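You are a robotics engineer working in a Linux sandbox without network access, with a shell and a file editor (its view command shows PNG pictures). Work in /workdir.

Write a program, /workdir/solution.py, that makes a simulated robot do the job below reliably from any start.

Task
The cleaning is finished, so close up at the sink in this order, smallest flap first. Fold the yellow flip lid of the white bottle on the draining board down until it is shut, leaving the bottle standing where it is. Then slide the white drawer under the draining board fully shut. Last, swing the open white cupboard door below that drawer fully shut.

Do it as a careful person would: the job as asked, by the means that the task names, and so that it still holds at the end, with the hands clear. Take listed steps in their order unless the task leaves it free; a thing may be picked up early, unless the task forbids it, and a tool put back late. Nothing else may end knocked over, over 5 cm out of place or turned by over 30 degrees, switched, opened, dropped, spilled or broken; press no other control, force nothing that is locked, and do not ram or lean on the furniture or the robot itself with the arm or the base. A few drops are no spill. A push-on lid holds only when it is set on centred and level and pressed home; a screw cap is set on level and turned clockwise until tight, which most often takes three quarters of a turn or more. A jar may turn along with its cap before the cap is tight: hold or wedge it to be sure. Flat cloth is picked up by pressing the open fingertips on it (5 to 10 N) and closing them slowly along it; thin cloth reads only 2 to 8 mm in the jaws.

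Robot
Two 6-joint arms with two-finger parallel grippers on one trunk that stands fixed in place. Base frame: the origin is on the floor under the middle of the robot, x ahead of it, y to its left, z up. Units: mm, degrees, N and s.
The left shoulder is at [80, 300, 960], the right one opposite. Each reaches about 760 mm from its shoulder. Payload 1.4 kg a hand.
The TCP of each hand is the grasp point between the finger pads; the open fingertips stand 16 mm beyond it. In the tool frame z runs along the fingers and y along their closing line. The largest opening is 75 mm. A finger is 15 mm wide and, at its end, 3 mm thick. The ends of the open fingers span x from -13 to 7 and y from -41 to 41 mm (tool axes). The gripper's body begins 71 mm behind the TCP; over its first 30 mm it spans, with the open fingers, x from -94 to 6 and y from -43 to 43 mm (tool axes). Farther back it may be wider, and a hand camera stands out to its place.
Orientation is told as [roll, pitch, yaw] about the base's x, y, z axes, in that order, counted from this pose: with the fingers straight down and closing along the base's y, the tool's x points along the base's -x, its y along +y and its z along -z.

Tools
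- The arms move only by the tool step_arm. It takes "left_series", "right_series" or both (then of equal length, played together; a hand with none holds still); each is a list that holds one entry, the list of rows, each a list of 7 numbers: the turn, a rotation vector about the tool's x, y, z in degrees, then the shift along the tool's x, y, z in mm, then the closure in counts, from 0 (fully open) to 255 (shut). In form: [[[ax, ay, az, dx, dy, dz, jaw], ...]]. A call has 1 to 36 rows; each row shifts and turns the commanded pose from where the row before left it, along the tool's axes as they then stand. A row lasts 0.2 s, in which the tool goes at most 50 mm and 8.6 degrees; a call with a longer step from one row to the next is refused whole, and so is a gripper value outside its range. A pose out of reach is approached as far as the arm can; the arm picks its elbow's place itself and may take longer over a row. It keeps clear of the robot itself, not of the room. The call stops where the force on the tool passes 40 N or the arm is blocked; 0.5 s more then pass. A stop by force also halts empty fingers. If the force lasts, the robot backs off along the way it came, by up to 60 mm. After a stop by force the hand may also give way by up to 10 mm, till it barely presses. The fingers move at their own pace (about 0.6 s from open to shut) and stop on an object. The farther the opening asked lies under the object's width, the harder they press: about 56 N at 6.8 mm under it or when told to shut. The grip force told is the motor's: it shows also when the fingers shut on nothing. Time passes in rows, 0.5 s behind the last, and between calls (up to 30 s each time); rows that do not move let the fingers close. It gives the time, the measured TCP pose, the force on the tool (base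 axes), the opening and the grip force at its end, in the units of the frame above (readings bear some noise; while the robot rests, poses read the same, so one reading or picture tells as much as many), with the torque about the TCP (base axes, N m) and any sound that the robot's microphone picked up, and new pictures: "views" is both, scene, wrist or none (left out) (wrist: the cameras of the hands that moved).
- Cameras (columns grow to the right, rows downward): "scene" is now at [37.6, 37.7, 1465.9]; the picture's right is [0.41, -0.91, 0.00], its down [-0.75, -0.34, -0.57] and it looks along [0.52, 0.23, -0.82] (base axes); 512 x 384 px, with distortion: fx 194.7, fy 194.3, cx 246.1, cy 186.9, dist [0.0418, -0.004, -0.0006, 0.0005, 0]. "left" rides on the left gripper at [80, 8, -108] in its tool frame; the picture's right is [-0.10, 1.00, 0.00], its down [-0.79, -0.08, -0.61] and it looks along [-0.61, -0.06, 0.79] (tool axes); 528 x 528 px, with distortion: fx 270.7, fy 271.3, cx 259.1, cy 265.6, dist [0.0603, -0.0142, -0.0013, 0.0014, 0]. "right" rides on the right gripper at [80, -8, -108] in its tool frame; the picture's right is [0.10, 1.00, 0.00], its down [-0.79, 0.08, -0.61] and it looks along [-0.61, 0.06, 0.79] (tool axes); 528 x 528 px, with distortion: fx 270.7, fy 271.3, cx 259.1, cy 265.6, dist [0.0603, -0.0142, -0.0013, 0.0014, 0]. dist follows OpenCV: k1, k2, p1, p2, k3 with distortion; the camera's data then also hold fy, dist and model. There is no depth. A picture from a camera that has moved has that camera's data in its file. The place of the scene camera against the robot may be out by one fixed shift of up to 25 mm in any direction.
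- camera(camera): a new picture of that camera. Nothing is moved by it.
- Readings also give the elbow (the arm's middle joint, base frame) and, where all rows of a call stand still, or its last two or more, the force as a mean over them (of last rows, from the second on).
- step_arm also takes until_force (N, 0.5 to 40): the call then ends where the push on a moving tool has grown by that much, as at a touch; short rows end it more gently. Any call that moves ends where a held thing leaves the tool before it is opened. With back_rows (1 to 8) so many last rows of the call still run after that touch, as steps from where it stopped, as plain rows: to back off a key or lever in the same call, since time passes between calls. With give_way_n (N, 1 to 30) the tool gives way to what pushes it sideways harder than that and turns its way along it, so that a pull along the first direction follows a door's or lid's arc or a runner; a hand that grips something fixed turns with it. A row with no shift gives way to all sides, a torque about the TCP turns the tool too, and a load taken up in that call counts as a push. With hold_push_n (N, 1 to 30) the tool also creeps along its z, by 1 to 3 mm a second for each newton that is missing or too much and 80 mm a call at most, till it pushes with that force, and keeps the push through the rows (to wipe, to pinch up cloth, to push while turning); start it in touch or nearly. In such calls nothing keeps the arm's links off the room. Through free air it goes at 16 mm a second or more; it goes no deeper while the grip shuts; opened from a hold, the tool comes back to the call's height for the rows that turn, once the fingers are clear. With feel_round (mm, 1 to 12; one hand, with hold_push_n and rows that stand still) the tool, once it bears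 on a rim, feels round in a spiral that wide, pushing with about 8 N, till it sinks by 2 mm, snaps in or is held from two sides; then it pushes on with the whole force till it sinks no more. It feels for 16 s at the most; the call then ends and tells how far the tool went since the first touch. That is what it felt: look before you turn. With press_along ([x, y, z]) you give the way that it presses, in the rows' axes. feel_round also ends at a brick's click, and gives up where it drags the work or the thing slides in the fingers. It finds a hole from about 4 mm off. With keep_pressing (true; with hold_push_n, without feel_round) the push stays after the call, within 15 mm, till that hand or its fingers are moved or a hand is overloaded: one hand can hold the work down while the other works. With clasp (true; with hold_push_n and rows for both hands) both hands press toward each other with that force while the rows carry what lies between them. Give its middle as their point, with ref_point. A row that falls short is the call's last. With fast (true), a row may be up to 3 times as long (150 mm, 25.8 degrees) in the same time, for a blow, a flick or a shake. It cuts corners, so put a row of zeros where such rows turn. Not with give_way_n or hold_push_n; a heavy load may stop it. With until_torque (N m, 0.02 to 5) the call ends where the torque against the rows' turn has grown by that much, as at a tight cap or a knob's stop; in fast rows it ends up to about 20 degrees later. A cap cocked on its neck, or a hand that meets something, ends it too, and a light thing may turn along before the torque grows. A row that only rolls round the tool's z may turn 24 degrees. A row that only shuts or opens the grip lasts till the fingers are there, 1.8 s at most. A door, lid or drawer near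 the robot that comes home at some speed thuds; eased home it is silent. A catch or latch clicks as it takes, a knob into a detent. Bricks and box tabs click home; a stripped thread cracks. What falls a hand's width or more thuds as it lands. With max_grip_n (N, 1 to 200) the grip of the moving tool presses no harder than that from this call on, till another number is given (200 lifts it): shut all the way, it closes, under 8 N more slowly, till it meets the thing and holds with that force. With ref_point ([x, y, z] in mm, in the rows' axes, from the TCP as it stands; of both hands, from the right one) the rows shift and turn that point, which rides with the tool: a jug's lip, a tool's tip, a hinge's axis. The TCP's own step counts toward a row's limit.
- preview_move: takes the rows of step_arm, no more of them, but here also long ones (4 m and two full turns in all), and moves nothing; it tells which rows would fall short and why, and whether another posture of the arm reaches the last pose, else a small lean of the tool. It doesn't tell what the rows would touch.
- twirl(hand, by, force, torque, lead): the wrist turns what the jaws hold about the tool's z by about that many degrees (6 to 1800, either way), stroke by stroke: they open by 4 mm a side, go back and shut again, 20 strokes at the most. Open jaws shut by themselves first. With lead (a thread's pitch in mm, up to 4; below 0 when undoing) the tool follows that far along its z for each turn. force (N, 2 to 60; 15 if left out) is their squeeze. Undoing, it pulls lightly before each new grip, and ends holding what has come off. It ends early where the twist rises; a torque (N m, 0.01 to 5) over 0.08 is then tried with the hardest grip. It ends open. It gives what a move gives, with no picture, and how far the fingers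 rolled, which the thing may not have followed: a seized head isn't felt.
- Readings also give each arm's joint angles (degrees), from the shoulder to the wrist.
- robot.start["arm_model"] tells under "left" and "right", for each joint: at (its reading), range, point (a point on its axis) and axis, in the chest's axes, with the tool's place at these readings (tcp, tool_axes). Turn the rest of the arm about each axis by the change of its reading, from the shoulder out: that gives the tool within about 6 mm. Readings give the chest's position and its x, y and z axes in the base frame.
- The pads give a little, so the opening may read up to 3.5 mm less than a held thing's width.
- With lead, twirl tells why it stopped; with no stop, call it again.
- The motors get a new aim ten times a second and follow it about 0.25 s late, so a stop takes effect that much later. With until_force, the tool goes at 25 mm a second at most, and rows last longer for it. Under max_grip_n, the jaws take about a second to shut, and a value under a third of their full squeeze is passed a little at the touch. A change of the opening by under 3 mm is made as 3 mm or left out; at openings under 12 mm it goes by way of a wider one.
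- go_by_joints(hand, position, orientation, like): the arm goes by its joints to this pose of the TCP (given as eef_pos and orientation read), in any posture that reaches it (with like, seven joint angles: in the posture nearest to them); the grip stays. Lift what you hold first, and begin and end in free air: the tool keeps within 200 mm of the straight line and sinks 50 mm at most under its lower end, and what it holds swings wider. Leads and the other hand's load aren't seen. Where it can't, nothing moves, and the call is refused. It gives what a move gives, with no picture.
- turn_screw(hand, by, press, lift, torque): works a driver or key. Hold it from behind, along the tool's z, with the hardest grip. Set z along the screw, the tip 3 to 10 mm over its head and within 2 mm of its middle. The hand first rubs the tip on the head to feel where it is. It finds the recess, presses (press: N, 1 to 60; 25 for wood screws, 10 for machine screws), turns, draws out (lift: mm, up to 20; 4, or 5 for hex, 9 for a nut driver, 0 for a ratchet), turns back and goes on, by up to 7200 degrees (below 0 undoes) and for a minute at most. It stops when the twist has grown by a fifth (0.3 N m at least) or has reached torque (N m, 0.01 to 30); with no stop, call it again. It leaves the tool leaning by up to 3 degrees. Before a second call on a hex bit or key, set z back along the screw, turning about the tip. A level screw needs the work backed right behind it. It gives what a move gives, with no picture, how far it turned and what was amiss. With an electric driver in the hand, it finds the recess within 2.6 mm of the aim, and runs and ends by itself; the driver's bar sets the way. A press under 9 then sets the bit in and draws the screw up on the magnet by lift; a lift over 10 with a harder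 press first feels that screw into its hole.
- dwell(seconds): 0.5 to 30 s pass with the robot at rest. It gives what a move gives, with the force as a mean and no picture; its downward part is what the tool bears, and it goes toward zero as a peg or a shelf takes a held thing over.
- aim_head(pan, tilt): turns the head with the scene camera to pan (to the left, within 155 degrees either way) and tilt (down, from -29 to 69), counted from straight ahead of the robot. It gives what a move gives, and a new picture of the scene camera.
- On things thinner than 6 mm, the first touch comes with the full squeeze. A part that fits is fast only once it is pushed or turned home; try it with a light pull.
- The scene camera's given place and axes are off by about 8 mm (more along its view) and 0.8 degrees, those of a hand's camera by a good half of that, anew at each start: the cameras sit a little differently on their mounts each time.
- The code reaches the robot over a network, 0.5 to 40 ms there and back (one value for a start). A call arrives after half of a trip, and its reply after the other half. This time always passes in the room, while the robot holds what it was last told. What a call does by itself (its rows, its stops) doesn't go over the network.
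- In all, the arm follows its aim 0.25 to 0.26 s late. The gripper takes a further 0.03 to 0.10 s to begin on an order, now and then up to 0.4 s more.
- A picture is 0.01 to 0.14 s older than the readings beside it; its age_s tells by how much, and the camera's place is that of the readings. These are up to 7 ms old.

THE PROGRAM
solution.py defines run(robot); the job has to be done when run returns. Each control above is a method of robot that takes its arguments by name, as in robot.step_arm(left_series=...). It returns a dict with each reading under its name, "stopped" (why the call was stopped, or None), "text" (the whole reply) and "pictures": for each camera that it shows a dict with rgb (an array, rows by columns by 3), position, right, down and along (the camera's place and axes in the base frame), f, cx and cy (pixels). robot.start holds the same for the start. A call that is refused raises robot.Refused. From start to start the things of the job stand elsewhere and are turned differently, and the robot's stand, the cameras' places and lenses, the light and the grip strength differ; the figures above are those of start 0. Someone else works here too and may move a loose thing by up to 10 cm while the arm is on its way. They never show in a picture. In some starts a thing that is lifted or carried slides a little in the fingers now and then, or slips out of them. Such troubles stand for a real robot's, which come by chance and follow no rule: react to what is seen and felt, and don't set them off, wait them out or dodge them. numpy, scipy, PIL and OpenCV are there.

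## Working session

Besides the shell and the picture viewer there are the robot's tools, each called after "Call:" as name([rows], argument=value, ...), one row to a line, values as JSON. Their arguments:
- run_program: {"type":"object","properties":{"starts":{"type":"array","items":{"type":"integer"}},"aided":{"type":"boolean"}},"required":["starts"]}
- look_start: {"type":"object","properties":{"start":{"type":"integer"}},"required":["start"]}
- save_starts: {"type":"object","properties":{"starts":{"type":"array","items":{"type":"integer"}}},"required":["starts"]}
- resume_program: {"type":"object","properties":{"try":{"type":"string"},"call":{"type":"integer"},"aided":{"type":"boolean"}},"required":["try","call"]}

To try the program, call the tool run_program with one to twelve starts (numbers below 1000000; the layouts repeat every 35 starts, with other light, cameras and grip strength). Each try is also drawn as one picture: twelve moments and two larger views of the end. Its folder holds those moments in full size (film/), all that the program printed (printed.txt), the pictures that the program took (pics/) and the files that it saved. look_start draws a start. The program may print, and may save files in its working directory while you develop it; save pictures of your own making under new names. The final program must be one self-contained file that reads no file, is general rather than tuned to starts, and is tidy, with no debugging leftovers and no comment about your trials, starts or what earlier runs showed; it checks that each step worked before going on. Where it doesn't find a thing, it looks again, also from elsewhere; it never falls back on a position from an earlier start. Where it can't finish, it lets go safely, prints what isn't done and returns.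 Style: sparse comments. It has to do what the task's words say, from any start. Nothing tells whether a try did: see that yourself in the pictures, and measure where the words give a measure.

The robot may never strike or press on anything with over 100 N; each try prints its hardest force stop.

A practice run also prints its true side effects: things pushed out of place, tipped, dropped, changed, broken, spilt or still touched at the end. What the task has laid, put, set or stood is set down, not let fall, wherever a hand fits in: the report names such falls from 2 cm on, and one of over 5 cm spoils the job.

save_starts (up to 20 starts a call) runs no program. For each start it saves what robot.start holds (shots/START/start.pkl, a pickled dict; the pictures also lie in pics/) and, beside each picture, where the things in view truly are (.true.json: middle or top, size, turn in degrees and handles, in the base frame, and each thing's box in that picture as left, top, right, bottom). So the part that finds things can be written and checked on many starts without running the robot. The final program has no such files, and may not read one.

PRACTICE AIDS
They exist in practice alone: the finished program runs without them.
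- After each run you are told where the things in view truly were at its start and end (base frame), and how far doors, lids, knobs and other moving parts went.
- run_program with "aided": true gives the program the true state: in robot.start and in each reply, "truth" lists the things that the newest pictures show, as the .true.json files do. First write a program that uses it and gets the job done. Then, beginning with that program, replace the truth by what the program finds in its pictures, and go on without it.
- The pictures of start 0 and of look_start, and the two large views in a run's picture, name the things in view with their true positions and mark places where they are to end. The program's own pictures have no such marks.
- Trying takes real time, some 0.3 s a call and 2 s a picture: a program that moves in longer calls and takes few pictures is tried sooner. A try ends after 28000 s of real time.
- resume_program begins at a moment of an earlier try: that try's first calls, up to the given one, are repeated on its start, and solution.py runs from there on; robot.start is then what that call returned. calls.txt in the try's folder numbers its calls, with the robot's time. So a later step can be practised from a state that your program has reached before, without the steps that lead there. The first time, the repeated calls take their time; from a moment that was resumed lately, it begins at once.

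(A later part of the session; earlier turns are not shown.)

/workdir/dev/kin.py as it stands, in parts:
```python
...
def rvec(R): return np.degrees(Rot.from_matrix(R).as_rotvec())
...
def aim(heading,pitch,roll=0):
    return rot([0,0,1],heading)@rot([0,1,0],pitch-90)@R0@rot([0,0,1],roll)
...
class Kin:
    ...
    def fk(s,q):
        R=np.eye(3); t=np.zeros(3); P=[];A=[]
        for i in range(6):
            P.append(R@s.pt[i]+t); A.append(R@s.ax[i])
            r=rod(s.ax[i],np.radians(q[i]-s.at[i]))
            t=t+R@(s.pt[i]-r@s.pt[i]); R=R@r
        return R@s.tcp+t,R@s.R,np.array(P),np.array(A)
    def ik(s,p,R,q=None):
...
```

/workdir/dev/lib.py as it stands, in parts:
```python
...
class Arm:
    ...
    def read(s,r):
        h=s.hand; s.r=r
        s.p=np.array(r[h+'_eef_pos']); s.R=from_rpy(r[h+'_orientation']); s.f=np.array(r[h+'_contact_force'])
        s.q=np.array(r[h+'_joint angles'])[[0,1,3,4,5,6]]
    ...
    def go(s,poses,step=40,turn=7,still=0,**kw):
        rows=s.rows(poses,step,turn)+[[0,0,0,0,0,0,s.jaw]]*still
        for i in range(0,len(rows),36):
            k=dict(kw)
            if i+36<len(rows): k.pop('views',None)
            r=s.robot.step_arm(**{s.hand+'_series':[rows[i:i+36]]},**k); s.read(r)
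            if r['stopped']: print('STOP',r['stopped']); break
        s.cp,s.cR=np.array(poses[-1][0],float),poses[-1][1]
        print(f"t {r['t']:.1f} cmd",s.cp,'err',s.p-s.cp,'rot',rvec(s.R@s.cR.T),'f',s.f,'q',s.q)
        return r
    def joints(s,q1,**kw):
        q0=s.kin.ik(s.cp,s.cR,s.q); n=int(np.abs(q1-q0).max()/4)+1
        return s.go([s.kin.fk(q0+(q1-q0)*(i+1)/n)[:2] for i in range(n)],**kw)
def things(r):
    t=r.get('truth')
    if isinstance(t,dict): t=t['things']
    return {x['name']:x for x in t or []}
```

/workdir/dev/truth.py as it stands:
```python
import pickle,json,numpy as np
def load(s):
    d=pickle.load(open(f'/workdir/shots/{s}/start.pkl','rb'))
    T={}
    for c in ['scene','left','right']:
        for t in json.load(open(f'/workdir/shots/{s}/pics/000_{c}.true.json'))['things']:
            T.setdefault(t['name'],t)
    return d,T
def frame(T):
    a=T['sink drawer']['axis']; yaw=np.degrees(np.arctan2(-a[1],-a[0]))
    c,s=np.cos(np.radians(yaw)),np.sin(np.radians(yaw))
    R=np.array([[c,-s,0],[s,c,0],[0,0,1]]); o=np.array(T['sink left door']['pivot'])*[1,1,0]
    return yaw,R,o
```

View /workdir/v/a.png

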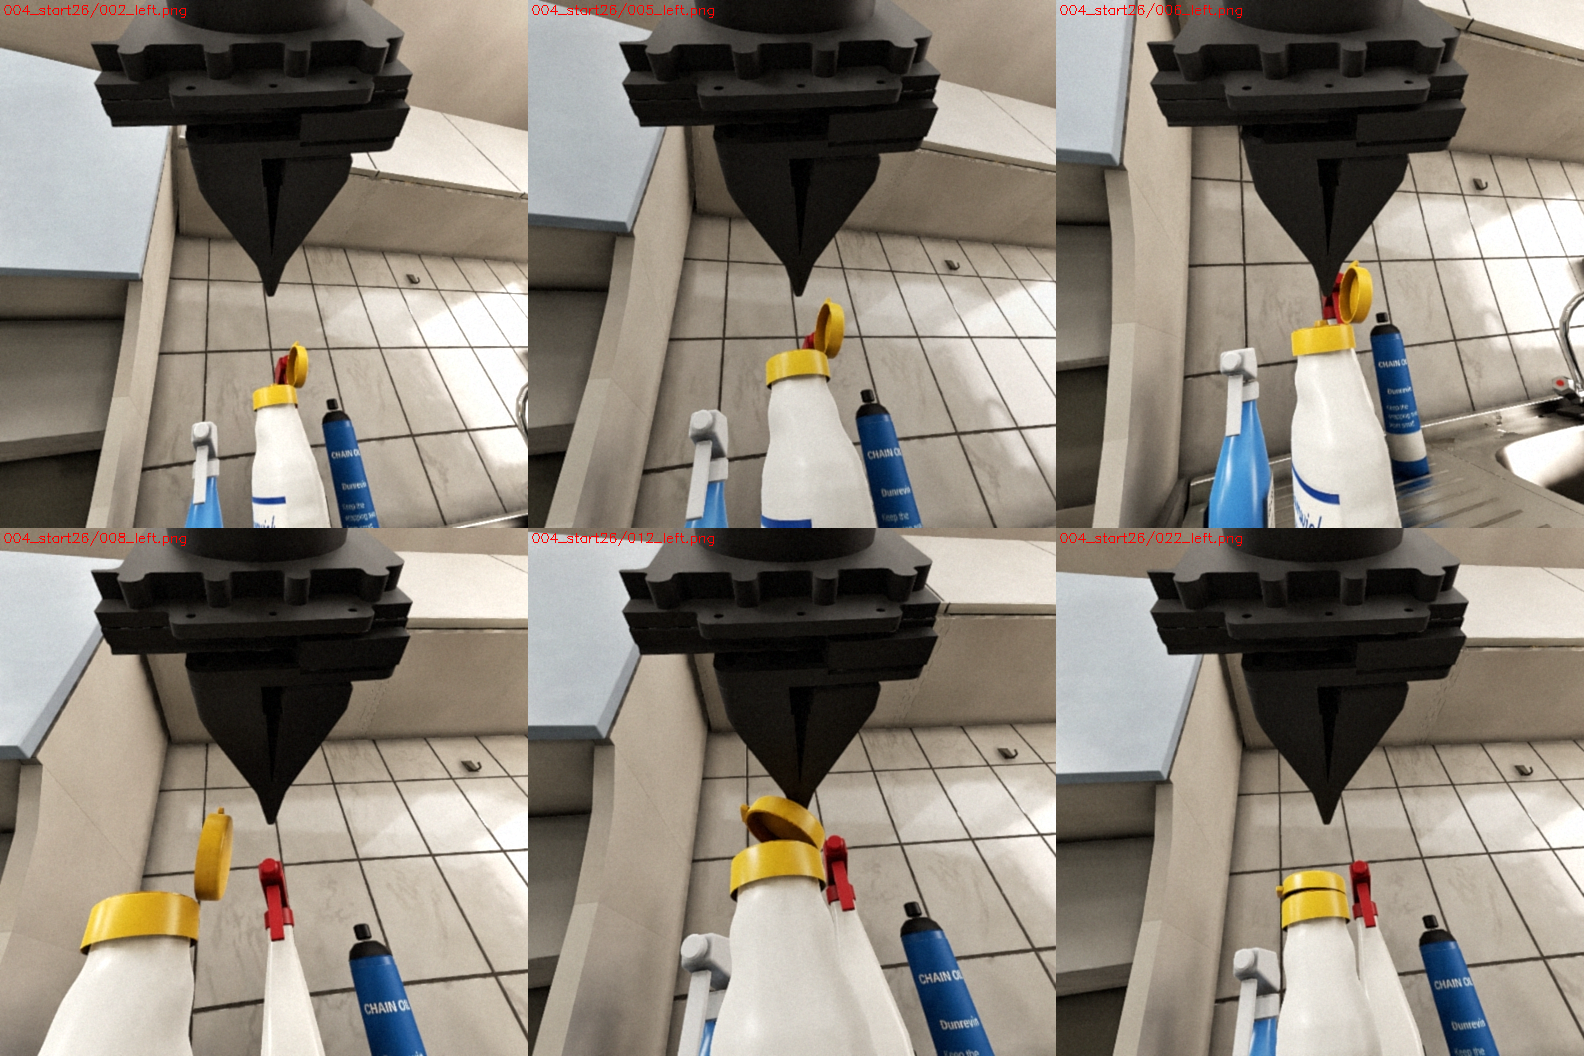

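```bash
cd /workdir; cat >> dev/lib.py <<'E'
STIFF=np.array([80,80,80,10,10,10.])
def loaded(kin,p,R,F,q,at=None):
    q=kin.ik(p,R,q); pp,RR,P,A=kin.fk(q)
    at=pp if at is None else at
    tau=np.cross(A,(at-P)/1000)@np.asarray(F,float)
    return kin.fk(q+np.degrees(tau/STIFF))[:2],tau
def extra(r):
    return {k:v for k,v in r.items() if not(k.startswith('left') or k.startswith('right') or k.startswith('chest') or k.startswith('head') or k in('text','t','truth','pictures','stopped'))}
E
cat > solution.py <<'E'
import sys
sys.path.insert(0,'/workdir/dev')
from lib import *
import truth
def run(robot):
    d,T=truth.load(26)
    a=Arm(robot,'left',d); a.jaw=255
    cap=np.array(T['cream cleaner flip lid']['pivot'])+[0,20,0]
    R=aim(-5,0)
    a.cp,a.cR=cap+[-8,8,18],R
    p=a.cp.copy()
    for F in [2,4,6,8,10,12,14,16,18,20,23,26,15,8,0]:
        pose,tau=loaded(a.kin,p,R,[0,0,-F],a.q)
        r=a.go([pose],step=6,still=2,views='wrist')
        qc=a.kin.ik(*pose,a.q)
        T=things(r); print('F',F,'p',a.p,'rot',rvec(a.R@R.T),'tau',tau,'dq',qc-a.q,[ (T[n]['centre'],T[n].get('now'),T[n].get('tilt')) for n in T if 'cream' in n], extra(r))
        if extra(r): print(r['text'][-400:])
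    r=a.go([(cap+[-8,8,30],R),(cap+[-70,0,30],R)],views='both')
E
```

```text
(no output)
```

Call:
resume_program(try="runs/004_start26", call=14, aided=true)

```text
start 26: the program ran to its end; ended at 60 s after 16 calls; force stops 0; side effects: none; picture: runs/005_start26/film.png
truly, at the start (base frame, mm): cream cleaner flip lid middle [613.0, 73.0, 1085.0], turned to 100.0 degrees (shut 0.0, open 150.0); sink drawer middle [630.0, 13.0, 734.0], slid to 60.0 (shut 0.0, open 334.0); sink left door middle [468.0, 21.0, 390.0], turned to 20.0 degrees (shut 0.0, open 95.0); cream cleaner middle [613.0, 100.0, 962.0], turned -180.0 degrees; dish brush middle [695.0, -88.0, 724.0], turned -180.0 degrees; dresser right drawer middle [695.0, 509.0, 750.0], slid to 0.0 (shut 0.0, open 322.0); glass cleaner trigger middle [742.0, 156.0, 1016.0], turned to -0.0 degrees (shut 0.0, open 22.0); glass cleaner middle [772.0, 151.0, 961.0], turned -100.0 degrees; sink middle door middle [537.0, -393.0, 467.0], turned to 0.0 degrees (shut 0.0, open 95.0)
truly, at the end (base frame, mm): cream cleaner flip lid middle [613.0, 100.0, 1069.0], turned to -0.0 degrees (shut 0.0, open 150.0); sink drawer middle [630.0, 13.0, 734.0], slid to 60.0 (shut 0.0, open 334.0); sink left door middle [468.0, 21.0, 390.0], turned to 20.0 degrees (shut 0.0, open 95.0); bike cleaner trigger middle [762.0, 31.0, 1096.0], turned to -0.0 degrees (shut 0.0, open 22.0); cream cleaner middle [613.0, 100.0, 962.0], turned -180.0 degrees; glass cleaner trigger middle [742.0, 156.0, 1016.0], turned to -0.0 degrees (shut 0.0, open 22.0); dish brush middle [695.0, -88.0, 724.0], turned -180.0 degrees; bike cleaner middle [792.0, 26.0, 1001.0], turned -100.0 degrees; glass cleaner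 middle [772.0, 151.0, 961.0], turned -100.0 degrees; sink middle door middle [537.0, -393.0, 467.0], turned to 0.0 degrees (shut 0.0, open 95.0)
truly, parts that move: cream cleaner flip lid turns from 0 (shut) to 150 (open) degrees: 100 at the start, -0 to 100 on the way, -0 at the end; sink drawer slides from 0 (shut) to 334 (open) mm: 60 at the start, 60 to 60 on the way, 60 at the end; sink left door turns from 0 (shut) to 95 (open) degrees: 20 at the start, 20 to 20 on the way, 20 at the end; dresser right drawer slides from 0 (shut) to 322 (open) mm: 0 at the start, 0 to 0 on the way, 0 at the end; glass cleaner trigger turns from 0 (shut) to 22 (open) degrees: -0 at the start, -0 to -0 on the way, -0 at the end; sink middle door turns from 0 (shut) to 95 (open) degrees: 0 at the start, 0 to 0 on the way, 0 at the end; bike cleaner trigger turns from 0 (shut) to 22 (open) degrees: -0 at the start, -0 to -0 on the way, -0 at the end; chain oil button slides from 0 (shut) to 4 (open) mm: -0 at the start, -0 to -0 on the way, -0 at the end
 [[1.0, 0.0, 0.0002], [0.0, 1.0, 0.0], [-0.0002, 0.0, 1.0]]
head pan, tilt: [-2.0, 54.6]
stops so far: 2
t 50.9 cmd [560.2 128.9 918.1] err [ 46.1 -25.1 183.6] rot [-14.3 -31.1  -0.5] f [ 1.4 -1.1 -0.8] q [ 25.4  18.9 103.1 -35.6 110.1  -0.4]
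F 15 p [ 606.3  103.8 1101.7] rot [-1.2 -3.3 -0.4] tau [ 0.   8.3  7.   3.5 -0.   0. ] dq [-0.3  6.1  5.5 22.7 -0.   0.4] [([613.0, 100.0, 1069.0], -0.0, None), ([613.0, 100.0, 962.0], None, 0)] {'stops so far': 2}
.0, -0.07, 0.12]
right_torque: [0.0, 0.02, -0.01]
right_width: 75.0
right_gripper_force: 0.1
right_joint angles: [-0.4, 26.8, 0.0, 93.2, 59.6, 90.3, -0.3]
right_elbow: [198.9, -301.0, 1196.0]
left joints allow a turn about the tool's z of: [110.0, -110.0]
chest position: [-0.0, -0.1, 960.0]
chest axes: [[1.0, 0.0, 0.0], [0.0, 1.0, 0.0], [0.0, 0.0, 1.0]]
head pan, tilt: [-2.0, 54.6]
stops so far: 2
t 54.6 cmd [589.  115.5 991.6] err [  4.3  -5.5 188.5] rot [-14.  -31.   -0.6] f [ 3.5 -1.5 -0.7] q [ 25.4  14.6 103.8 -46.2 109.8  -0.5]
F 8 p [ 593.3  110.  1180.1] rot [ -7.  -16.1  -0.5] tau [ 0.   4.4  3.8  1.8 -0.   0. ] dq [-0.3  7.6  2.5 24.1  0.3  0.5] [([613.0, 100.0, 1069.0], -0.0, None), ([613.0, 100.0, 962.0], None, 0)] {'stops so far': 2}
, -0.12, -0.02]
right_torque: [0.01, 0.01, -0.02]
right_width: 75.0
right_gripper_force: 0.1
right_joint angles: [-0.4, 26.8, 0.0, 93.2, 59.6, 90.3, -0.3]
right_elbow: [198.9, -301.0, 1196.0]
left joints allow a turn about the tool's z of: [110.0, -110.0]
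chest position: [-0.0, -0.1, 960.0]
chest axes: [[1.0, 0.0, 0.0], [0.0, 1.0, 0.0], [0.0, 0.0, 1.0]]
head pan, tilt: [-2.0, 54.6]
stops so far: 2
t 58.7 cmd [ 604.9  108.1 1083.8] err [-46.1  17.4 183.1] rot [-14.2 -31.1  -0.4] f [ 2.2 -1.5 -0.6] q [ 25.5   9.2 105.3 -58.8 110.   -0.4]
F 0 p [ 558.8  125.5 1266.9] rot [-14.2 -31.1  -0.4] tau [0. 0. 0. 0. 0. 0.] dq [-0.4  9.8 -1.6 26.1  0.1  0.4] [([613.0, 100.0, 1069.0], -0.0, None), ([613.0, 100.0, 962.0], None, 0)] {'stops so far': 2}
34, 0.23, -0.08]
right_torque: [0.04, 0.02, 0.01]
right_width: 75.0
right_gripper_force: 0.1
right_joint angles: [-0.4, 26.8, 0.0, 93.2, 59.6, 90.3, -0.3]
right_elbow: [198.9, -301.0, 1196.0]
left joints allow a turn about the tool's z of: [110.0, -110.0]
chest position: [-0.0, -0.1, 960.0]
chest axes: [[1.0, 0.0, 0.0], [0.0, 1.0, 0.0], [0.0, 0.0, 1.0]]
head pan, tilt: [-2.0, 54.6]
stops so far: 2
t 59.8 cmd [ 543.  100. 1096.] err [-43.4  16.1 153.2] rot [-14.3 -31.6  -0.8] f [ 5.1 -2.3  1. ] q [ 31.4   0.5 119.8 -66.5 114.4  -4.1]
```

```bash
cd /workdir/runs/005_start26; grep -E "^(F |t [0-9]|STOP)|ound|lick" printed.txt | cut -c1-330 | head -30
```

```text
t 25.0 cmd [ 602.7  109.  1060.3] err [ 3.4 -5.3 23.6] rot [-1.9 -4.1 -0.4] f [ 2.8 -2.4  1. ] q [ 25.4  19.6 103.2 -33.2 110.    0. ]
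F 2 p [ 606.1  103.7 1083.9] rot [-0.2 -0.4 -0.4] tau [ 0.   1.1  0.9  0.5 -0.   0. ] dq [-0.3  0.2  1.1  3.2  0.1  0. ] [([613.0, 100.0, 1071.0], 4.5, None), ([613.0, 100.0, 962.0], None, 0)] {}
t 26.8 cmd [ 599.3  110.6 1037. ] err [ 6.9 -6.9 45.7] rot [-3.6 -7.6 -0.4] f [ 2.2 -1.7  2.9] q [ 25.4  19.7 103.3 -33.2 110.    0. ]
F 4 p [ 606.2  103.7 1082.7] rot [-0.1 -0.2 -0.4] tau [ 0.   2.2  1.9  0.9 -0.   0. ] dq [-0.3  0.9  1.6  5.8  0.1  0. ] [([613.0, 100.0, 1071.0], 4.2, None), ([613.0, 100.0, 962.0], None, 0)] {}
t 28.5 cmd [ 594.7  112.8 1014. ] err [11.4 -8.7 67.6] rot [ -5.2 -11.2  -0.5] f [ 4.4 -2.7  6.4] q [ 25.4  19.7 103.4 -33.1 110.   -0.2]
F 6 p [ 606.1  104.1 1081.6] rot [ 0.1 -0.1 -0.5] tau [ 0.   3.3  2.8  1.4 -0.   0. ] dq [-0.3  1.7  2.2  8.3  0.1  0.2] [([613.0, 101.0, 1071.0], 3.9, None), ([613.0, 100.0, 962.0], None, 0)] {}
STOP stopped in row 6 (left hand): the arm was blocked (hand on something outside); the commanded pose is now the measured one
t 30.7 cmd [589.  115.5 991.6] err [ 17.5 -12.2  98. ] rot [ -7.7 -16.5  -0.5] f [-0.1 -0.7  0.7] q [ 25.4  19.5 103.4 -34.8 109.9   0. ]
F 8 p [ 606.5  103.3 1089.6] rot [-0.7 -1.6 -0.5] tau [ 0.   4.4  3.8  1.8 -0.   0. ] dq [-0.3  2.7  2.9 12.7  0.2  0. ] [([613.0, 101.0, 1071.0], 5.0, None), ([613.0, 100.0, 962.0], None, 0)] {'stops so far': 1, 'stopped in row 6 (left hand)': 'the arm was blocked (hand on something outside); the commanded pose is now the measu
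t 32.4 cmd [582.  118.8 969.8] err [ 23.8 -15.2 113.7] rot [ -8.7 -18.8  -0.7] f [-2.   0.3  1.1] q [ 25.4  19.5 103.3 -33.2 109.8  -0.2]
F 10 p [ 605.8  103.6 1083.5] rot [ 0.1 -0.3 -0.7] tau [ 0.   5.5  4.7  2.3 -0.   0. ] dq [-0.3  3.5  3.7 13.7  0.3  0.2] [([613.0, 100.0, 1071.0], 4.5, None), ([613.0, 100.0, 962.0], None, 0)] {'stops so far': 1}
t 34.1 cmd [574.1 122.4 948.5] err [ 31.9 -19.3 133.8] rot [-10.2 -22.3  -0.7] f [-3.8  1.3  3.8] q [ 25.4  19.6 103.2 -32.8 109.9  -0.4]
F 12 p [ 606.   103.1 1082.3] rot [ 0.4 -0.1 -0.6] tau [ 0.   6.7  5.6  2.8 -0.   0. ] dq [-0.3  4.2  4.4 16.   0.2  0.4] [([613.0, 100.0, 1071.0], 4.2, None), ([613.0, 100.0, 962.0], None, 0)] {'stops so far': 1}
t 35.8 cmd [565.1 126.6 928. ] err [ 41.1 -23.  153.2] rot [-11.5 -25.3  -0.5] f [-3.9  2.   5.6] q [ 25.4  19.7 102.7 -31.6 109.9  -0.4]
F 14 p [ 606.2  103.6 1081.2] rot [ 0.7  0.7 -0.4] tau [ 0.   7.8  6.6  3.2 -0.   0. ] dq [-0.3  4.9  5.6 17.4  0.2  0.4] [([613.0, 100.0, 1071.0], 3.8, None), ([613.0, 100.0, 962.0], None, 0)] {'stops so far': 1}
t 37.6 cmd [555.1 131.3 908.3] err [ 51.5 -27.6 171.5] rot [-13.1 -28.9  -0.5] f [-4.5  1.6  7.1] q [ 25.4  19.8 102.6 -31.5 109.9  -0.5]
F 16 p [ 606.6  103.7 1079.8] rot [ 0.9  0.8 -0.4] tau [ 0.   8.9  7.5  3.7 -0.   0. ] dq [-0.3  5.6  6.4 20.   0.2  0.5] [([613.0, 100.0, 1071.0], 3.4, None), ([613.0, 100.0, 962.0], None, 0)] {'stops so far': 1}
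STOP stopped in row 6 (left hand): the arm was blocked (hand on something outside); the commanded pose is now the measured one
t 39.8 cmd [544.1 136.4 889.5] err [ 64.1 -33.7 197.7] rot [-15.6 -34.1  -0.5] f [-0.6  0.6  0.2] q [ 25.4  19.9 102.2 -32.8 110.   -0.5]
F 18 p [ 608.2  102.7 1087.2] rot [ 0.2 -0.7 -0.4] tau [ 0.  10.   8.4  4.1 -0.   0. ] dq [-0.3  6.3  7.5 23.9  0.1  0.5] [([613.0, 101.0, 1069.0], -0.0, None), ([613.0, 100.0, 962.0], None, 0)] {'heard': 'click', 'stops so far': 2, 'stopped in row 6 (left hand)': 'the arm was blocked (hand on something outside); the commanded p
heard: click
t 41.5 cmd [532.3 142.  871.6] err [ 75.1 -39.4 210.2] rot [-16.5 -36.2  -0.6] f [-4.1  1.5  1.8] q [ 25.5  20.  101.9 -30.8 110.   -0.6]
F 20 p [ 607.4  102.6 1081.8] rot [ 1.1  0.9 -0.4] tau [ 0.  11.1  9.4  4.6 -0.   0. ] dq [-0.4  7.   8.4 24.5  0.1  0.6] [([613.0, 100.0, 1069.0], -0.0, None), ([613.0, 100.0, 962.0], None, 0)] {'stops so far': 2}
t 43.6 cmd [513.  151.  846.6] err [ 97.9 -49.1 233.9] rot [-18.7 -41.   -0.6] f [-3.7  1.8  5.2] q [ 25.4  20.7 100.4 -29.2 110.   -0.7]
F 23 p [ 610.9  101.9 1080.5] rot [ 1.5  1.6 -0.4] tau [ 0.  12.8 10.8  5.3 -0.   0. ] dq [-0.3  7.5 11.  26.9  0.1  0.7] [([613.0, 100.0, 1069.0], -0.0, None), ([613.0, 100.0, 962.0], None, 0)] {'stops so far': 2}
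t 45.8 cmd [492.  160.8 824.1] err [121.  -60.1 255.3] rot [-21.1 -46.   -0.7] f [-3.2  1.9  6.5] q [ 25.4  21.2  99.3 -28.  110.1  -0.7]
F 26 p [ 613.   100.7 1079.4] rot [ 1.7  2.2 -0.4] tau [ 0.  14.4 12.2  6.  -0.   0. ] dq [-0.3  8.1 13.1 29.6 -0.   0.7] [([615.0, 99.0, 1070.0], -0.0, None), ([614.0, 100.0, 962.0], None, 1)] {'stops so far': 2}
t 50.9 cmd [560.2 128.9 918.1] err [ 46.1 -25.1 183.6] rot [-14.3 -31.1  -0.5] f [ 1.4 -1.1 -0.8] q [ 25.4  18.9 103.1 -35.6 110.1  -0.4]
F 15 p [ 606.3  103.8 1101.7] rot [-1.2 -3.3 -0.4] tau [ 0.   8.3  7.   3.5 -0.   0. ] dq [-0.3  6.1  5.5 22.7 -0.   0.4] [([613.0, 100.0, 1069.0], -0.0, None), ([613.0, 100.0, 962.0], None, 0)] {'stops so far': 2}
t 54.6 cmd [589.  115.5 991.6] err [  4.3  -5.5 188.5] rot [-14.  -31.   -0.6] f [ 3.5 -1.5 -0.7] q [ 25.4  14.6 103.8 -46.2 109.8  -0.5]
```

```bash
cd /workdir; python3 - <<'E'
s=open('dev/lib.py').read()
s=s.replace("""        s.cp,s.cR=np.array(poses[-1][0],float),poses[-1][1]
""","""        s.cp,s.cR=np.array(poses[-1][0],float),poses[-1][1]
        if r['stopped'] and 'measured one' in r['text']: s.cp,s.cR=s.p.copy(),s.R.copy()
""")
s=s.replace("if not(k.startswith('left')","if not(k.startswith('stop') or k.startswith('left')")
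s+='''
def lid(r):
    T=things(r); return [(T[n]['centre'],T[n].get('now',T[n].get('tilt'))) for n in T if 'cream' in n]
'''
open('dev/lib.py','w').write(s)
E
cat > solution.py <<'E'
import sys
sys.path.insert(0,'/workdir/dev')
from lib import *
import truth
def run(robot):
    d,T=truth.load(26)
    a=Arm(robot,'left',d); a.jaw=255
    cap=np.array(T['cream cleaner flip lid']['pivot'])+[0,20,0]
    R=aim(-5,0)
    a.cp,a.cR=cap+[-8,8,18],R
    p=a.cp.copy(); q=a.q.copy()
    for rate in [0.5,1,2]:
        print('rate',rate)
        Fs=np.arange(rate,18.01,rate)
        r=a.go([loaded(a.kin,p,R,[0,0,-F],q)[0] for F in Fs],views='wrist')
        print(lid(r),extra(r))
        r=a.go([(p,R)],still=2)
    print('straight')
    r=a.go([(p-[0,0,180],R)],step=6,views='wrist'); print(lid(r),extra(r))
    r=a.go([(p,R)],still=2)
    print('hold')
    for i in range(4):
        r=robot.step_arm(left_series=[[[0,0,0,0,0,0,255]]*15],hold_push_n=15,press_along=[1,0,0],keep_pressing=True,views='wrist'); a.read(r)
        print(r['t'],a.p,rvec(a.R@R.T),a.f,a.q,r['stopped'],lid(r),extra(r))
    print(r['text'][-500:])
E
```

```text
(no output)
```

Call:
resume_program(try="runs/004_start26", call=14, aided=true)

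```text
start 26: the program ran to its end; ended at 66 s after 12 calls; force stops 0; side effects: cream cleaner is still touched; cream cleaner lid is still touched; picture: runs/006_start26/film.png
truly, at the start (base frame, mm): cream cleaner flip lid middle [613.0, 73.0, 1085.0], turned to 100.0 degrees (shut 0.0, open 150.0); sink drawer middle [630.0, 13.0, 734.0], slid to 60.0 (shut 0.0, open 334.0); sink left door middle [468.0, 21.0, 390.0], turned to 20.0 degrees (shut 0.0, open 95.0); cream cleaner middle [613.0, 100.0, 962.0], turned -180.0 degrees; dish brush middle [695.0, -88.0, 724.0], turned -180.0 degrees; dresser right drawer middle [695.0, 509.0, 750.0], slid to 0.0 (shut 0.0, open 322.0); glass cleaner trigger middle [742.0, 156.0, 1016.0], turned to -0.0 degrees (shut 0.0, open 22.0); glass cleaner middle [772.0, 151.0, 961.0], turned -100.0 degrees; sink middle door middle [537.0, -393.0, 467.0], turned to 0.0 degrees (shut 0.0, open 95.0)
truly, at the end (base frame, mm): cream cleaner flip lid middle [642.0, 77.0, 1071.0], turned to -0.0 degrees (shut 0.0, open 150.0); sink drawer middle [630.0, 13.0, 734.0], slid to 60.0 (shut 0.0, open 334.0); sink left door middle [468.0, 21.0, 390.0], turned to 20.0 degrees (shut 0.0, open 95.0); cream cleaner middle [628.0, 88.0, 965.0], turned -179.0 degrees; bike cleaner trigger middle [762.0, 31.0, 1096.0], turned to -0.0 degrees (shut 0.0, open 22.0); glass cleaner trigger middle [742.0, 156.0, 1016.0], turned to -0.0 degrees (shut 0.0, open 22.0); bike cleaner middle [792.0, 26.0, 1001.0], turned -100.0 degrees; glass cleaner middle [772.0, 151.0, 961.0], turned -100.0 degrees; chain oil button middle [910.0, -105.0, 1095.0], slid to -0.0 (shut 0.0, open 4.0); chain oil middle [910.0, -105.0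, 970.0], turned -100.0 degrees; dish brush middle [695.0, -88.0, 724.0], turned -180.0 degrees; steel pot lid middle [900.0, 375.0, 911.0], turned -180.0 degrees; sink middle door middle [537.0, -393.0, 467.0], turned to 0.0 degrees (shut 0.0, open 95.0)
truly, parts that move: cream cleaner flip lid turns from 0 (shut) to 150 (open) degrees: 100 at the start, -0 to 100 on the way, -0 at the end; sink drawer slides from 0 (shut) to 334 (open) mm: 60 at the start, 60 to 60 on the way, 60 at the end; sink left door turns from 0 (shut) to 95 (open) degrees: 20 at the start, 20 to 20 on the way, 20 at the end; dresser right drawer slides from 0 (shut) to 322 (open) mm: 0 at the start, 0 to 0 on the way, 0 at the end; glass cleaner trigger turns from 0 (shut) to 22 (open) degrees: -0 at the start, -0 to -0 on the way, -0 at the end; sink middle door turns from 0 (shut) to 95 (open) degrees: 0 at the start, 0 to 0 on the way, 0 at the end; bike cleaner trigger turns from 0 (shut) to 22 (open) degrees: -0 at the start, -0 to -0 on the way, -0 at the end; chain oil button slides from 0 (shut) to 4 (open) mm: -0 at the start, -0 to -0 on the way, -0 at the end
.3 cmd [ 603.1  106.3 1086. ] err [0. 0. 0.] rot [0. 0. 0.] f [-6.1  2.9  0.1] q [ 25.2  18.7 104.4 -33.8 109.6   0.2]
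[([615.0, 102.0, 1070.0], -0.0), ([614.0, 101.0, 962.0], 1)] {}
t 38.4 cmd [ 605.  108. 1084.] err [-1.6 -0.5 -1.8] rot [ 0.7  1.  -0.4] f [-4.5  2.1 -0.9] q [ 25.1  18.7 103.4 -31.1 109.8  -0.2]
rate 2
STOP stopped in row 9 (left hand): the arm was blocked (hand on something outside); the commanded pose is now the measured one
t 41.2 cmd [ 602.5  107.5 1090. ] err [0. 0. 0.] rot [0. 0. 0.] f [-6.8  2.9  0.4] q [ 25.2  18.4 104.8 -34.9 109.8   0. ]
[([611.0, 101.0, 1070.0], -0.0), ([612.0, 100.0, 962.0], 0)] {}
t 42.3 cmd [ 605.  108. 1084.] err [-1.9  0.  -1.9] rot [ 0.8  1.5 -0. ] f [-3.9  2.8  0.9] q [ 25.2  18.6 103.  -29.9 110.2  -0.1]
straight
STOP stopped in row 30 (left hand): the arm was blocked (hand on something outside); the commanded pose is now the measured one
t 49.4 cmd [ 594.5  109.7 1086. ] err [0. 0. 0.] rot [0. 0. 0.] f [-3.7  2.5  2.8] q [ 25.1  33.5 115.1 -90.2 109.2   0. ]
[([614.0, 100.0, 1070.0], -0.0), ([614.0, 100.0, 962.0], 0)] {}
t 51.3 cmd [ 605.  108. 1084.] err [ 6.3 -3.2  0.5] rot [-0.3 -0.7 -0.2] f [-0.9  0.6  0.1] q [ 25.   20.5 102.3 -33.6 109.8   0. ]
hold
54.8 [ 611.4  104.  1082.7] [ -4.7 -10.2  -0.1] [-1.8  0.6  8.3] [ 25.2  23.8 108.6 -53.6 110.    0. ] None [([625.0, 96.0, 1071.0], -0.0), ([619.0, 98.0, 963.0], 4)] {}
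58.8 [ 608.9  104.5 1094. ] [ -9.3 -19.7  -0.3] [-0.9 -0.2  1.1] [ 25.1  27.7 110.9 -70.3 109.9   0.1] stopped in row 15 (left hand): the arm was blocked (hand on something outside); the commanded pose is now the measured one [([618.0, 108.0, 1070.0], -0.0), ([615.0, 104.0, 963.0], 3)] {}
62.3 [ 622.5   96.7 1092.2] [-13.8 -30.   -0.9] [-3.8  1.4  7.6] [ 25.1  38.7 105.2 -86.9 109.3   0. ] None [([627.0, 90.0, 1071.0], -0.0), ([619.0, 95.0, 964.0], 5)] {}
65.8 [ 631.3   86.2 1088.2] [-15.  -32.7  -2.2] [-2.5  0.4 15.7] [ 25.3  43.6 100.5 -90.1 108.1   0.2] None [([628.0, 88.0, 965.0], 10)] {}
orientation: [-0.3, -0.4, -0.1]
right_contact_force: [-0.6, -0.5, 1.0]
right_mean force: [-0.3, 0.06, -0.15]
right_torque: [0.01, 0.02, -0.03]
right_width: 75.0
right_gripper_force: 0.0
right_joint angles: [-0.4, 26.8, 0.0, 93.2, 59.6, 90.3, -0.3]
right_elbow: [198.9, -301.0, 1196.0]
left joints allow a turn about the tool's z of: [110.0, -110.0]
chest position: [-0.3, -0.1, 960.0]
chest axes: [[1.0, 0.0, 0.0004], [0.0, 1.0, 0.0], [-0.0004, 0.0, 1.0]]
head pan, tilt: [-2.0, 54.6]
stops so far: 5
```

```bash
cd /workdir/runs/006_start26; head -c 1000 printed.txt
```

```text
rate 0.5
STOP stopped in row 36 (left hand): the arm was blocked (hand on something outside); the commanded pose is now the measured one
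t 31.5 cmd [ 603.5  104.6 1086.3] err [0. 0. 0.] rot [0. 0. 0.] f [-7.5  2.9 -1.2] q [ 25.3  19.1 104.9 -36.  109.6   0.4]
[([613.0, 100.0, 1069.0], -0.0), ([613.0, 100.0, 962.0], 0)] {'heard': 'click'}
t 32.7 cmd [ 605.  108. 1084.] err [-0.4 -1.9 -1.9] rot [ 0.5  1.2 -0.4] f [-3.2  0.9 -0.1] q [ 25.2  19.  102.7 -30.5 109.8   0. ]
rate 1
STOP stopped in row 18 (left hand): the arm was blocked (hand on something outside); the commanded pose is now the measured one
t 37.3 cmd [ 603.1  106.3 1086. ] err [0. 0. 0.] rot [0. 0. 0.] f [-6.1  2.9  0.1] q [ 25.2  18.7 104.4 -33.8 109.6   0.2]
[([615.0, 102.0, 1070.0], -0.0), ([614.0, 101.0, 962.0], 1)] {}
t 38.4 cmd [ 605.  108. 1084.] err [-1.6 -0.5 -1.8] rot [ 0.7  1.  -0.4] f [-4.5  2.1 -0.9] q [ 25.1  18.7 103.4 -31.1 109.8  -0.2]
rate 2
STOP stopped in row 9 (left hand): the arm was blocked (hand on som
```

```bash
cd /workdir; cat >> dev/lib.py <<'E'
def furn(r):
    T=things(r); return [T[n]['now'] for n in ['sink drawer','sink left door'] if n in T]
E
cat > solution.py <<'E'
import sys
sys.path.insert(0,'/workdir/dev')
from lib import *
import truth
def run(robot):
    d,T=truth.load(26); yaw,S,o=truth.frame(T)
    a=Arm(robot,'left'); b=Arm(robot,'right')
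    for x,sg in((a,1),(b,-1)):
        x.jaw=255
        x.go([(x.cp+[-20,0,40],x.cR)])
        q=x.kin.ik(np.array([280,300*sg,1000.]),aim(0,65),x.q); print(q)
        x.joints(q); q[0]=-65; x.joints(q)
    robot.aim_head(pan=5,tilt=50)
    a.joints(a.kin.ik(np.array([330,30,1180.]),aim(-50,0,-60),[30,0,100,-30,90,0]))
    robot.aim_head(pan=20,tilt=40)
    b.joints(b.kin.ik(np.array([300,-100,1150.]),aim(70,30,0),[30,0,100,-30,90,0]),views='both')
    b.joints(q)
    robot.aim_head(pan=5,tilt=55)
    R=aim(0,20)
    a.joints(a.kin.ik(np.array([380,200,950.]),R,a.q))
    a.go([(o+[-130,-90,770],R)],views='both')
    for u in [-85,-70,-55,-40,-25,-15,-5,5,15,25]:
        r=a.go([(o+[u,-90,770],R)],step=5,views='scene'); print(furn(r),extra(r))
    a.go([(o+[-130,-90,770],R)],views='both')
    a.go([(o+[-170,-160,770],R),(o+[-170,-160,630],R)],views='both')
    for u in [-85,-70,-55,-40,-25,-15,-5,5,15,25,35]:
        r=a.go([(o+[u,-160,630],R)],step=5,views='scene'); print(furn(r),extra(r))
    a.go([(o+[-150,-160,630],R)],views='both')
E
cat > dev/show.sh <<'E'
#!/bin/bash
ls -d /workdir/runs/* | tail -${1:-1}
E
chmod +x dev/show.sh
```

```text
(no output)
```

Call:
run_program(starts=[26], aided=true)

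```text
start 26: the program ran to its end; ended at 71 s after 38 calls; force stops 4, the hardest at 40 N; side effects: sink drawer is still touched; picture: runs/007_start26/film.png
truly, at the start (base frame, mm): cream cleaner flip lid middle [613.0, 73.0, 1085.0], turned to 100.0 degrees (shut 0.0, open 150.0); sink drawer middle [630.0, 13.0, 734.0], slid to 60.0 (shut 0.0, open 334.0); sink left door middle [468.0, 21.0, 390.0], turned to 20.0 degrees (shut 0.0, open 95.0); cream cleaner middle [613.0, 100.0, 962.0], turned -180.0 degrees; dish brush middle [695.0, -88.0, 724.0], turned -180.0 degrees; dresser right drawer middle [695.0, 509.0, 750.0], slid to 0.0 (shut 0.0, open 322.0); glass cleaner trigger middle [742.0, 156.0, 1016.0], turned to -0.0 degrees (shut 0.0, open 22.0); glass cleaner middle [772.0, 151.0, 961.0], turned -100.0 degrees; sink middle door middle [537.0, -393.0, 467.0], turned to 0.0 degrees (shut 0.0, open 95.0)
truly, at the end (base frame, mm): cream cleaner flip lid middle [613.0, 73.0, 1085.0], turned to 100.0 degrees (shut 0.0, open 150.0); sink drawer middle [648.0, 13.0, 734.0], slid to 41.4 (shut 0.0, open 334.0); sink left door middle [468.0, 21.0, 390.0], turned to 20.0 degrees (shut 0.0, open 95.0); cream cleaner middle [613.0, 100.0, 962.0], turned -180.0 degrees; dish brush middle [715.0, -88.0, 724.0], turned -180.0 degrees; glass cleaner middle [772.0, 151.0, 961.0], turned -100.0 degrees; glass cleaner trigger middle [742.0, 156.0, 1016.0], turned to -0.0 degrees (shut 0.0, open 22.0); bar of curd middle [618.0, 15.0, 406.0], turned -83.0 degrees; bike cleaner middle [792.0, 26.0, 1001.0], turned -100.0 degrees; bar of gall middle [620.0, -85.0, 406.0], turned -97.0 degrees; bike cleaner trigger middle [762.0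, 31.0, 1096.0], turned to -0.0 degrees (shut 0.0, open 22.0)
truly, parts that move: cream cleaner flip lid turns from 0 (shut) to 150 (open) degrees: 100 at the start, 100 to 100 on the way, 100 at the end; sink drawer slides from 0 (shut) to 334 (open) mm: 60 at the start, 0 to 60 on the way, 41.4 at the end; sink left door turns from 0 (shut) to 95 (open) degrees: 20 at the start, 20 to 20 on the way, 20 at the end; dresser right drawer slides from 0 (shut) to 322 (open) mm: 0 at the start, 0 to 0 on the way, 0 at the end; glass cleaner trigger turns from 0 (shut) to 22 (open) degrees: -0 at the start, -0 to -0 on the way, -0 at the end; sink middle door turns from 0 (shut) to 95 (open) degrees: 0 at the start, 0 to 0 on the way, 0 at the end; bike cleaner trigger turns from 0 (shut) to 22 (open) degrees: -0 at the start, -0 to -0 on the way, -0 at the end
0.0, 20.0] {}
t 52.8 cmd [399. 123. 770.] err [-0.5  0.6 -6.9] rot [ 0.2  0.1 -0.5] f [ 1.3 -0.8 -0.8] q [ 41.6  45.1 150.8 -79.9 128.2  16.5]
t 54.1 cmd [359.  53. 630.] err [  0.   -0.3 136. ] rot [-0.6 -0.5 -0.6] f [0.  3.2 3.5] q [ 57.3  42.9 144.4 -64.6 141.9  27.3]
t 58.0 cmd [444.  53. 630.] err [  1.9  -2.8 140.4] rot [-1.1 -1.3  0.1] f [-1.4  1.6  3.4] q [ 45.6  46.9 131.4 -62.5 132.3  19.1]
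[-0.0, 20.0] {}
t 59.2 cmd [459.  53. 630.] err [  1.6  -2.5 141.4] rot [-1.1 -1.3 -0. ] f [-2.2  0.6  1.9] q [ 43.9  47.5 128.9 -61.4 130.8  18.1]
[-0.0, 20.0] {}
t 60.3 cmd [474.  53. 630.] err [  1.3  -2.6 141. ] rot [-1.1 -1.2  0.1] f [-2.6  1.2  1.1] q [ 42.4  48.5 126.1 -60.1 129.3  17.3]
[-0.0, 20.0] {}
t 61.4 cmd [489.  53. 630.] err [  2.3  -2.9 142.6] rot [-1.1 -1.3 -0. ] f [-1.7  0.5  2. ] q [ 40.8  49.3 123.  -58.4 127.9  16.4]
[-0.0, 20.0] {}
t 62.5 cmd [504.  53. 630.] err [  1.4  -1.7 142.7] rot [-1.1 -1.3  0.1] f [-3.   0.8  2.3] q [ 39.3  50.2 120.4 -57.1 126.6  15.6]
[-0.0, 20.0] {}
t 63.4 cmd [514.  53. 630.] err [ -0.4  -1.5 142.2] rot [-0.9 -1.2 -0. ] f [-4.6  2.7  2.9] q [ 38.5  50.9 118.6 -56.1 125.8  15.2]
[-0.0, 20.0] {}
t 64.4 cmd [524.  53. 630.] err [ -9.5  -3.3 139.2] rot [ 0.6 -0.3 -0.4] f [-14.    5.1   7.5] q [ 38.7  51.1 117.4 -53.9 125.8  14.4]
[-0.0, 20.0] {}
t 65.3 cmd [534.  53. 630.] err [-18.8  -6.2 135.1] rot [ 1.9  0.8 -0.9] f [-20.6   5.9  10.7] q [ 38.9  51.6 115.9 -51.7 125.7  13.8]
[-0.0, 20.0] {}
t 66.2 cmd [544.  53. 630.] err [-28.2  -8.5 131.2] rot [ 3.2  1.9 -1.5] f [-28.7   6.2  14.8] q [ 39.   52.  114.5 -49.3 125.5  13.3]
[-0.0, 20.0] {}
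STOP stopped in row 2 (left hand): the force on the tool passed its limit at 40 N (the readings are from after the stop); the commanded pose is now the measured one
t 67.1 cmd [514.   43.6 762.2] err [0. 0. 0.] rot [0. 0. 0.] f [-1.9 -1.6  1.1] q [ 39.6  51.8 114.2 -48.2 126.7  13. ]
[-0.0, 20.0] {}
STOP stopped in row 8 (left hand): the force on the tool passed its limit at 40 N (the readings are from after the stop); the commanded pose is now the measured one
t 69.1 cmd [514.2  45.2 762.5] err [0. 0. 0.] rot [0. 0. 0.] f [-1.9 -0.3 -0.3] q [ 40.9  54.1 113.8 -52.8 131.6  10.3]
[-0.0, 20.0] {}
STOP stopped in row 5 (left hand): the force on the tool passed its limit at 40 N (the readings are from after the stop); the commanded pose is now the measured one
t 70.8 cmd [466.   44.4 765.7] err [0. 0. 0.] rot [0. 0. 0.] f [-0.2 -1.5  3.2] q [ 48.5  64.2 121.6 -89.4 149.5  23.2]
```

```bash
cd /workdir; head -42 runs/007_start26/printed.txt | cut -c1-170; ls runs/007_start26/pics/*.png | xargs -n1 basename | tr '\n' ' '
```

```text
t 1.4 cmd [377.8 300.  925.5] err [-1.2 -0.1 -5.1] rot [ 0.   0.7 -0.1] f [ 0.4 -0.1 -2.3] q [ 0.3 21.2 93.1 66.4 90.4 -0.2]
[ -0.  -24.9 120.3  59.7  90.   -0. ]
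t 4.4 cmd [ 280.  300. 1000.] err [-0.4  0.5  0.2] rot [ 0.4  0.5 -0.1] f [ 1.2 -0.1 -0.8] q [  0.1 -24.6 119.9  60.1  90.3  -0.2]
t 8.3 cmd [ 153.   499.3 1000. ] err [-0.6  0.8 -0.4] rot [ 0.1  0.2 -0.1] f [2.1 0.5 1.1] q [-65.  -24.8 120.3  59.6  90.2  -0.3]
t 9.2 cmd [ 378.5 -303.   924.5] err [-1.  -0.3 -2.9] rot [-0.1  0.8 -0.1] f [-0.4  0.3 -2.3] q [-0.4 21.  93.  66.4 90.4 -0.3]
[  0.  -24.9 120.2  59.7  90.    0. ]
t 12.1 cmd [ 280. -300. 1000.] err [ 0.8 -0.8 -0.1] rot [-0.1  0.2 -0. ] f [ 3.6 -0.8  3.9] q [ -0.2 -24.6 120.1  59.7  90.1  -0.1]
t 16.0 cmd [ 152.9 -499.5 1000. ] err [ 2.8 -3.   1.9] rot [-0.2 -0.2  0.3] f [ 2.9 -0.7  0.4] q [-64.7 -24.3 119.5  59.4  90.    0.1]
t 22.8 cmd [ 330.   30. 1180.] err [2.1 0.5 2. ] rot [ 0.1 -0.3  0.3] f [1.5 0.  4.1] q [ 31.4 -27.  128.8 -11.8  71.8  59.7]
t 29.1 cmd [ 300. -100. 1150.] err [-1.2 -2.8 -3. ] rot [-0.4  0.9 -0.7] f [-3.3 -1.5 -4. ] q [ 22.9 -19.6  97.6  52.8  51.2 -27.7]
t 34.2 cmd [ 152.9 -499.5 1000. ] err [ 1.8 -2.9  2.8] rot [-0.6 -0.3  0.5] f [ 3.  -1.4  2.1] q [-65.  -24.7 119.7  59.3  89.7  -0.5]
t 38.6 cmd [380. 200. 950.] err [-1.3  0.1 -0.1] rot [-0.1  0.  -0.1] f [-4.   0.4  0.9] q [ 29.3 -22.9 156.8 -21.2 117.3  10.9]
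t 40.1 cmd [399. 123. 770.] err [-0.3  5.3 -1.1] rot [ 0.2  0.2 -0.3] f [-0.9  0.5  5.1] q [ 40.9  43.3 151.8 -79.3 127.7  16.3]
t 42.5 cmd [444. 123. 770.] err [-0.3  0.2  4.2] rot [-0.5 -0.8  0.2] f [-1.5  1.   1.7] q [ 36.1  43.9 143.5 -74.  123.8  14. ]
[60.0, 20.0] {}
t 43.6 cmd [459. 123. 770.] err [-3.  -0.6  2.6] rot [-0.2 -0.4 -0.2] f [-4.5  0.5  3.4] q [ 34.8  44.3 141.  -71.9 122.4  13.2]
[56.6, 20.0] {}
t 44.7 cmd [474. 123. 770.] err [-4.7 -0.8  1.8] rot [-0.  -0.2 -0.2] f [-3.9  0.5  0.6] q [ 33.5  45.  138.1 -69.8 121.1  12.5]
[43.3, 20.0] {}
t 45.8 cmd [489. 123. 770.] err [-4.7 -0.3  1.5] rot [ 0.  -0.  -0.2] f [-4.4  0.4  3.3] q [ 32.   45.7 135.1 -67.6 119.7  11.9]
[28.5, 20.0] {}
t 47.0 cmd [504. 123. 770.] err [-1.6  0.   2.4] rot [-0.1 -0.3  0.1] f [-3.6  0.5  3.4] q [ 30.5  46.7 131.3 -65.5 118.5  11.4]
[1.8, 20.0] {}
t 47.9 cmd [514. 123. 770.] err [-1.1 -1.4  4.4] rot [-0.4 -0.7  0.1] f [-3.1 -0.1  0.1] q [ 29.8  47.2 129.1 -64.4 117.9  11.1]
[0.0, 20.0] {'heard': 'thud'}
t 48.8 cmd [524. 123. 770.] err [-10.6  -1.6   1. ] rot [ 0.4  0.2 -0.4] f [-15.5   4.1  10.4] q [ 29.7  47.4 128.5 -63.  117.6  10.6]
[-0.0, 20.0] {}
t 49.7 cmd [534. 123. 770.] err [-19.8  -2.3  -3.8] rot [ 1.6  1.6 -0.9] f [-18.8   3.7   9.5] q [ 29.7  47.6 127.3 -60.5 117.2  10.1]
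[-0.0, 20.0] {}
t 50.6 cmd [544. 123. 770.] err [-29.4  -4.6 -11.6] rot [ 2.7  3.5 -1.3] f [-25.7   2.2  14.3] q [ 29.8  48.3 125.8 -57.5 116.9   9.8]
[-0.0, 20.0] {}
STOP stopped in row 2 (left hand): the force on the tool passed its limit at 40 N (the readings are from after the stop); the commanded pose is now the measured one
t 51.7 cmd [512.2 118.5 751.2] err [0. 0. 0.] rot [0. 0. 0.] f [-0.5 -0.4  0.2] q [ 29.9  48.6 125.  -54.8 116.6   9.7]
[-0.0, 20.0] {}
t 52.8 cmd [399. 123. 770.] err [-0.5  0.6 -6.9] rot [ 0.2  0.1 -0.5] f [ 1.3 -0.8 -0.8] q [ 41.6  45.1 150.8 -79.9 128.2  16.5]
t 54.1 cmd [359.  53. 630.] err [  0.   -0.3 136. ] rot [-0.6 -0.5 -0.6] f [0.  3.2 3.5] q [ 57.3  42.9 144.4 -64.6 141.9  27.3]
t 58.0 cmd [444.  53. 630.] err [  1.9  -2.8 140.4] rot [-1.1 -1.3  0.1] f [-1.4  1.6  3.4] q [ 45.6  46.9 131.4 -62.5 132.3  19.1]
[-0.0, 20.0] {}
t 59.2 cmd [459.  53. 630.] err [  1.6  -2.5 141.4] rot [-1.1 -1.3 -0. ] f [-2.2  0.6  1.9] q [ 43.9  47.5 128.9 -61.4 130.8  18.1]
[-0.0, 20.0] {}
t 60.3 cmd [474.  53. 630.] err [  1.3  -2.6 141. ] rot [-1.1 -1.2  0.1] f [-2.6  1.2  1.1] q [ 42.4  48.5 126.1 -60.1 129.3  17.3]
[-0.0, 20.0] {}
000_left.png 000_right.png 000_scene.png 009_scene.png 012_scene.png 013_right.png 013_scene.png 016_scene.png 018_left.png 018_scene.png 019_scene.png 020_scene.png 021_scene.png 022_scene.png 023_scene.png 024_scene.png 025_scene.png 026_scene.png 027_scene.png 028_scene.png 029_left.png 029_scene.png 030_left.png 030_scene.png 031_scene.png 032_scene.png 033_scene.png 034_scene.png 035_scene.png 036_scene.png 037_scene.png 038_scene.png 039_scene.png 040_scene.png 041_scene.png 042_left.png 042_scene.png 
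```

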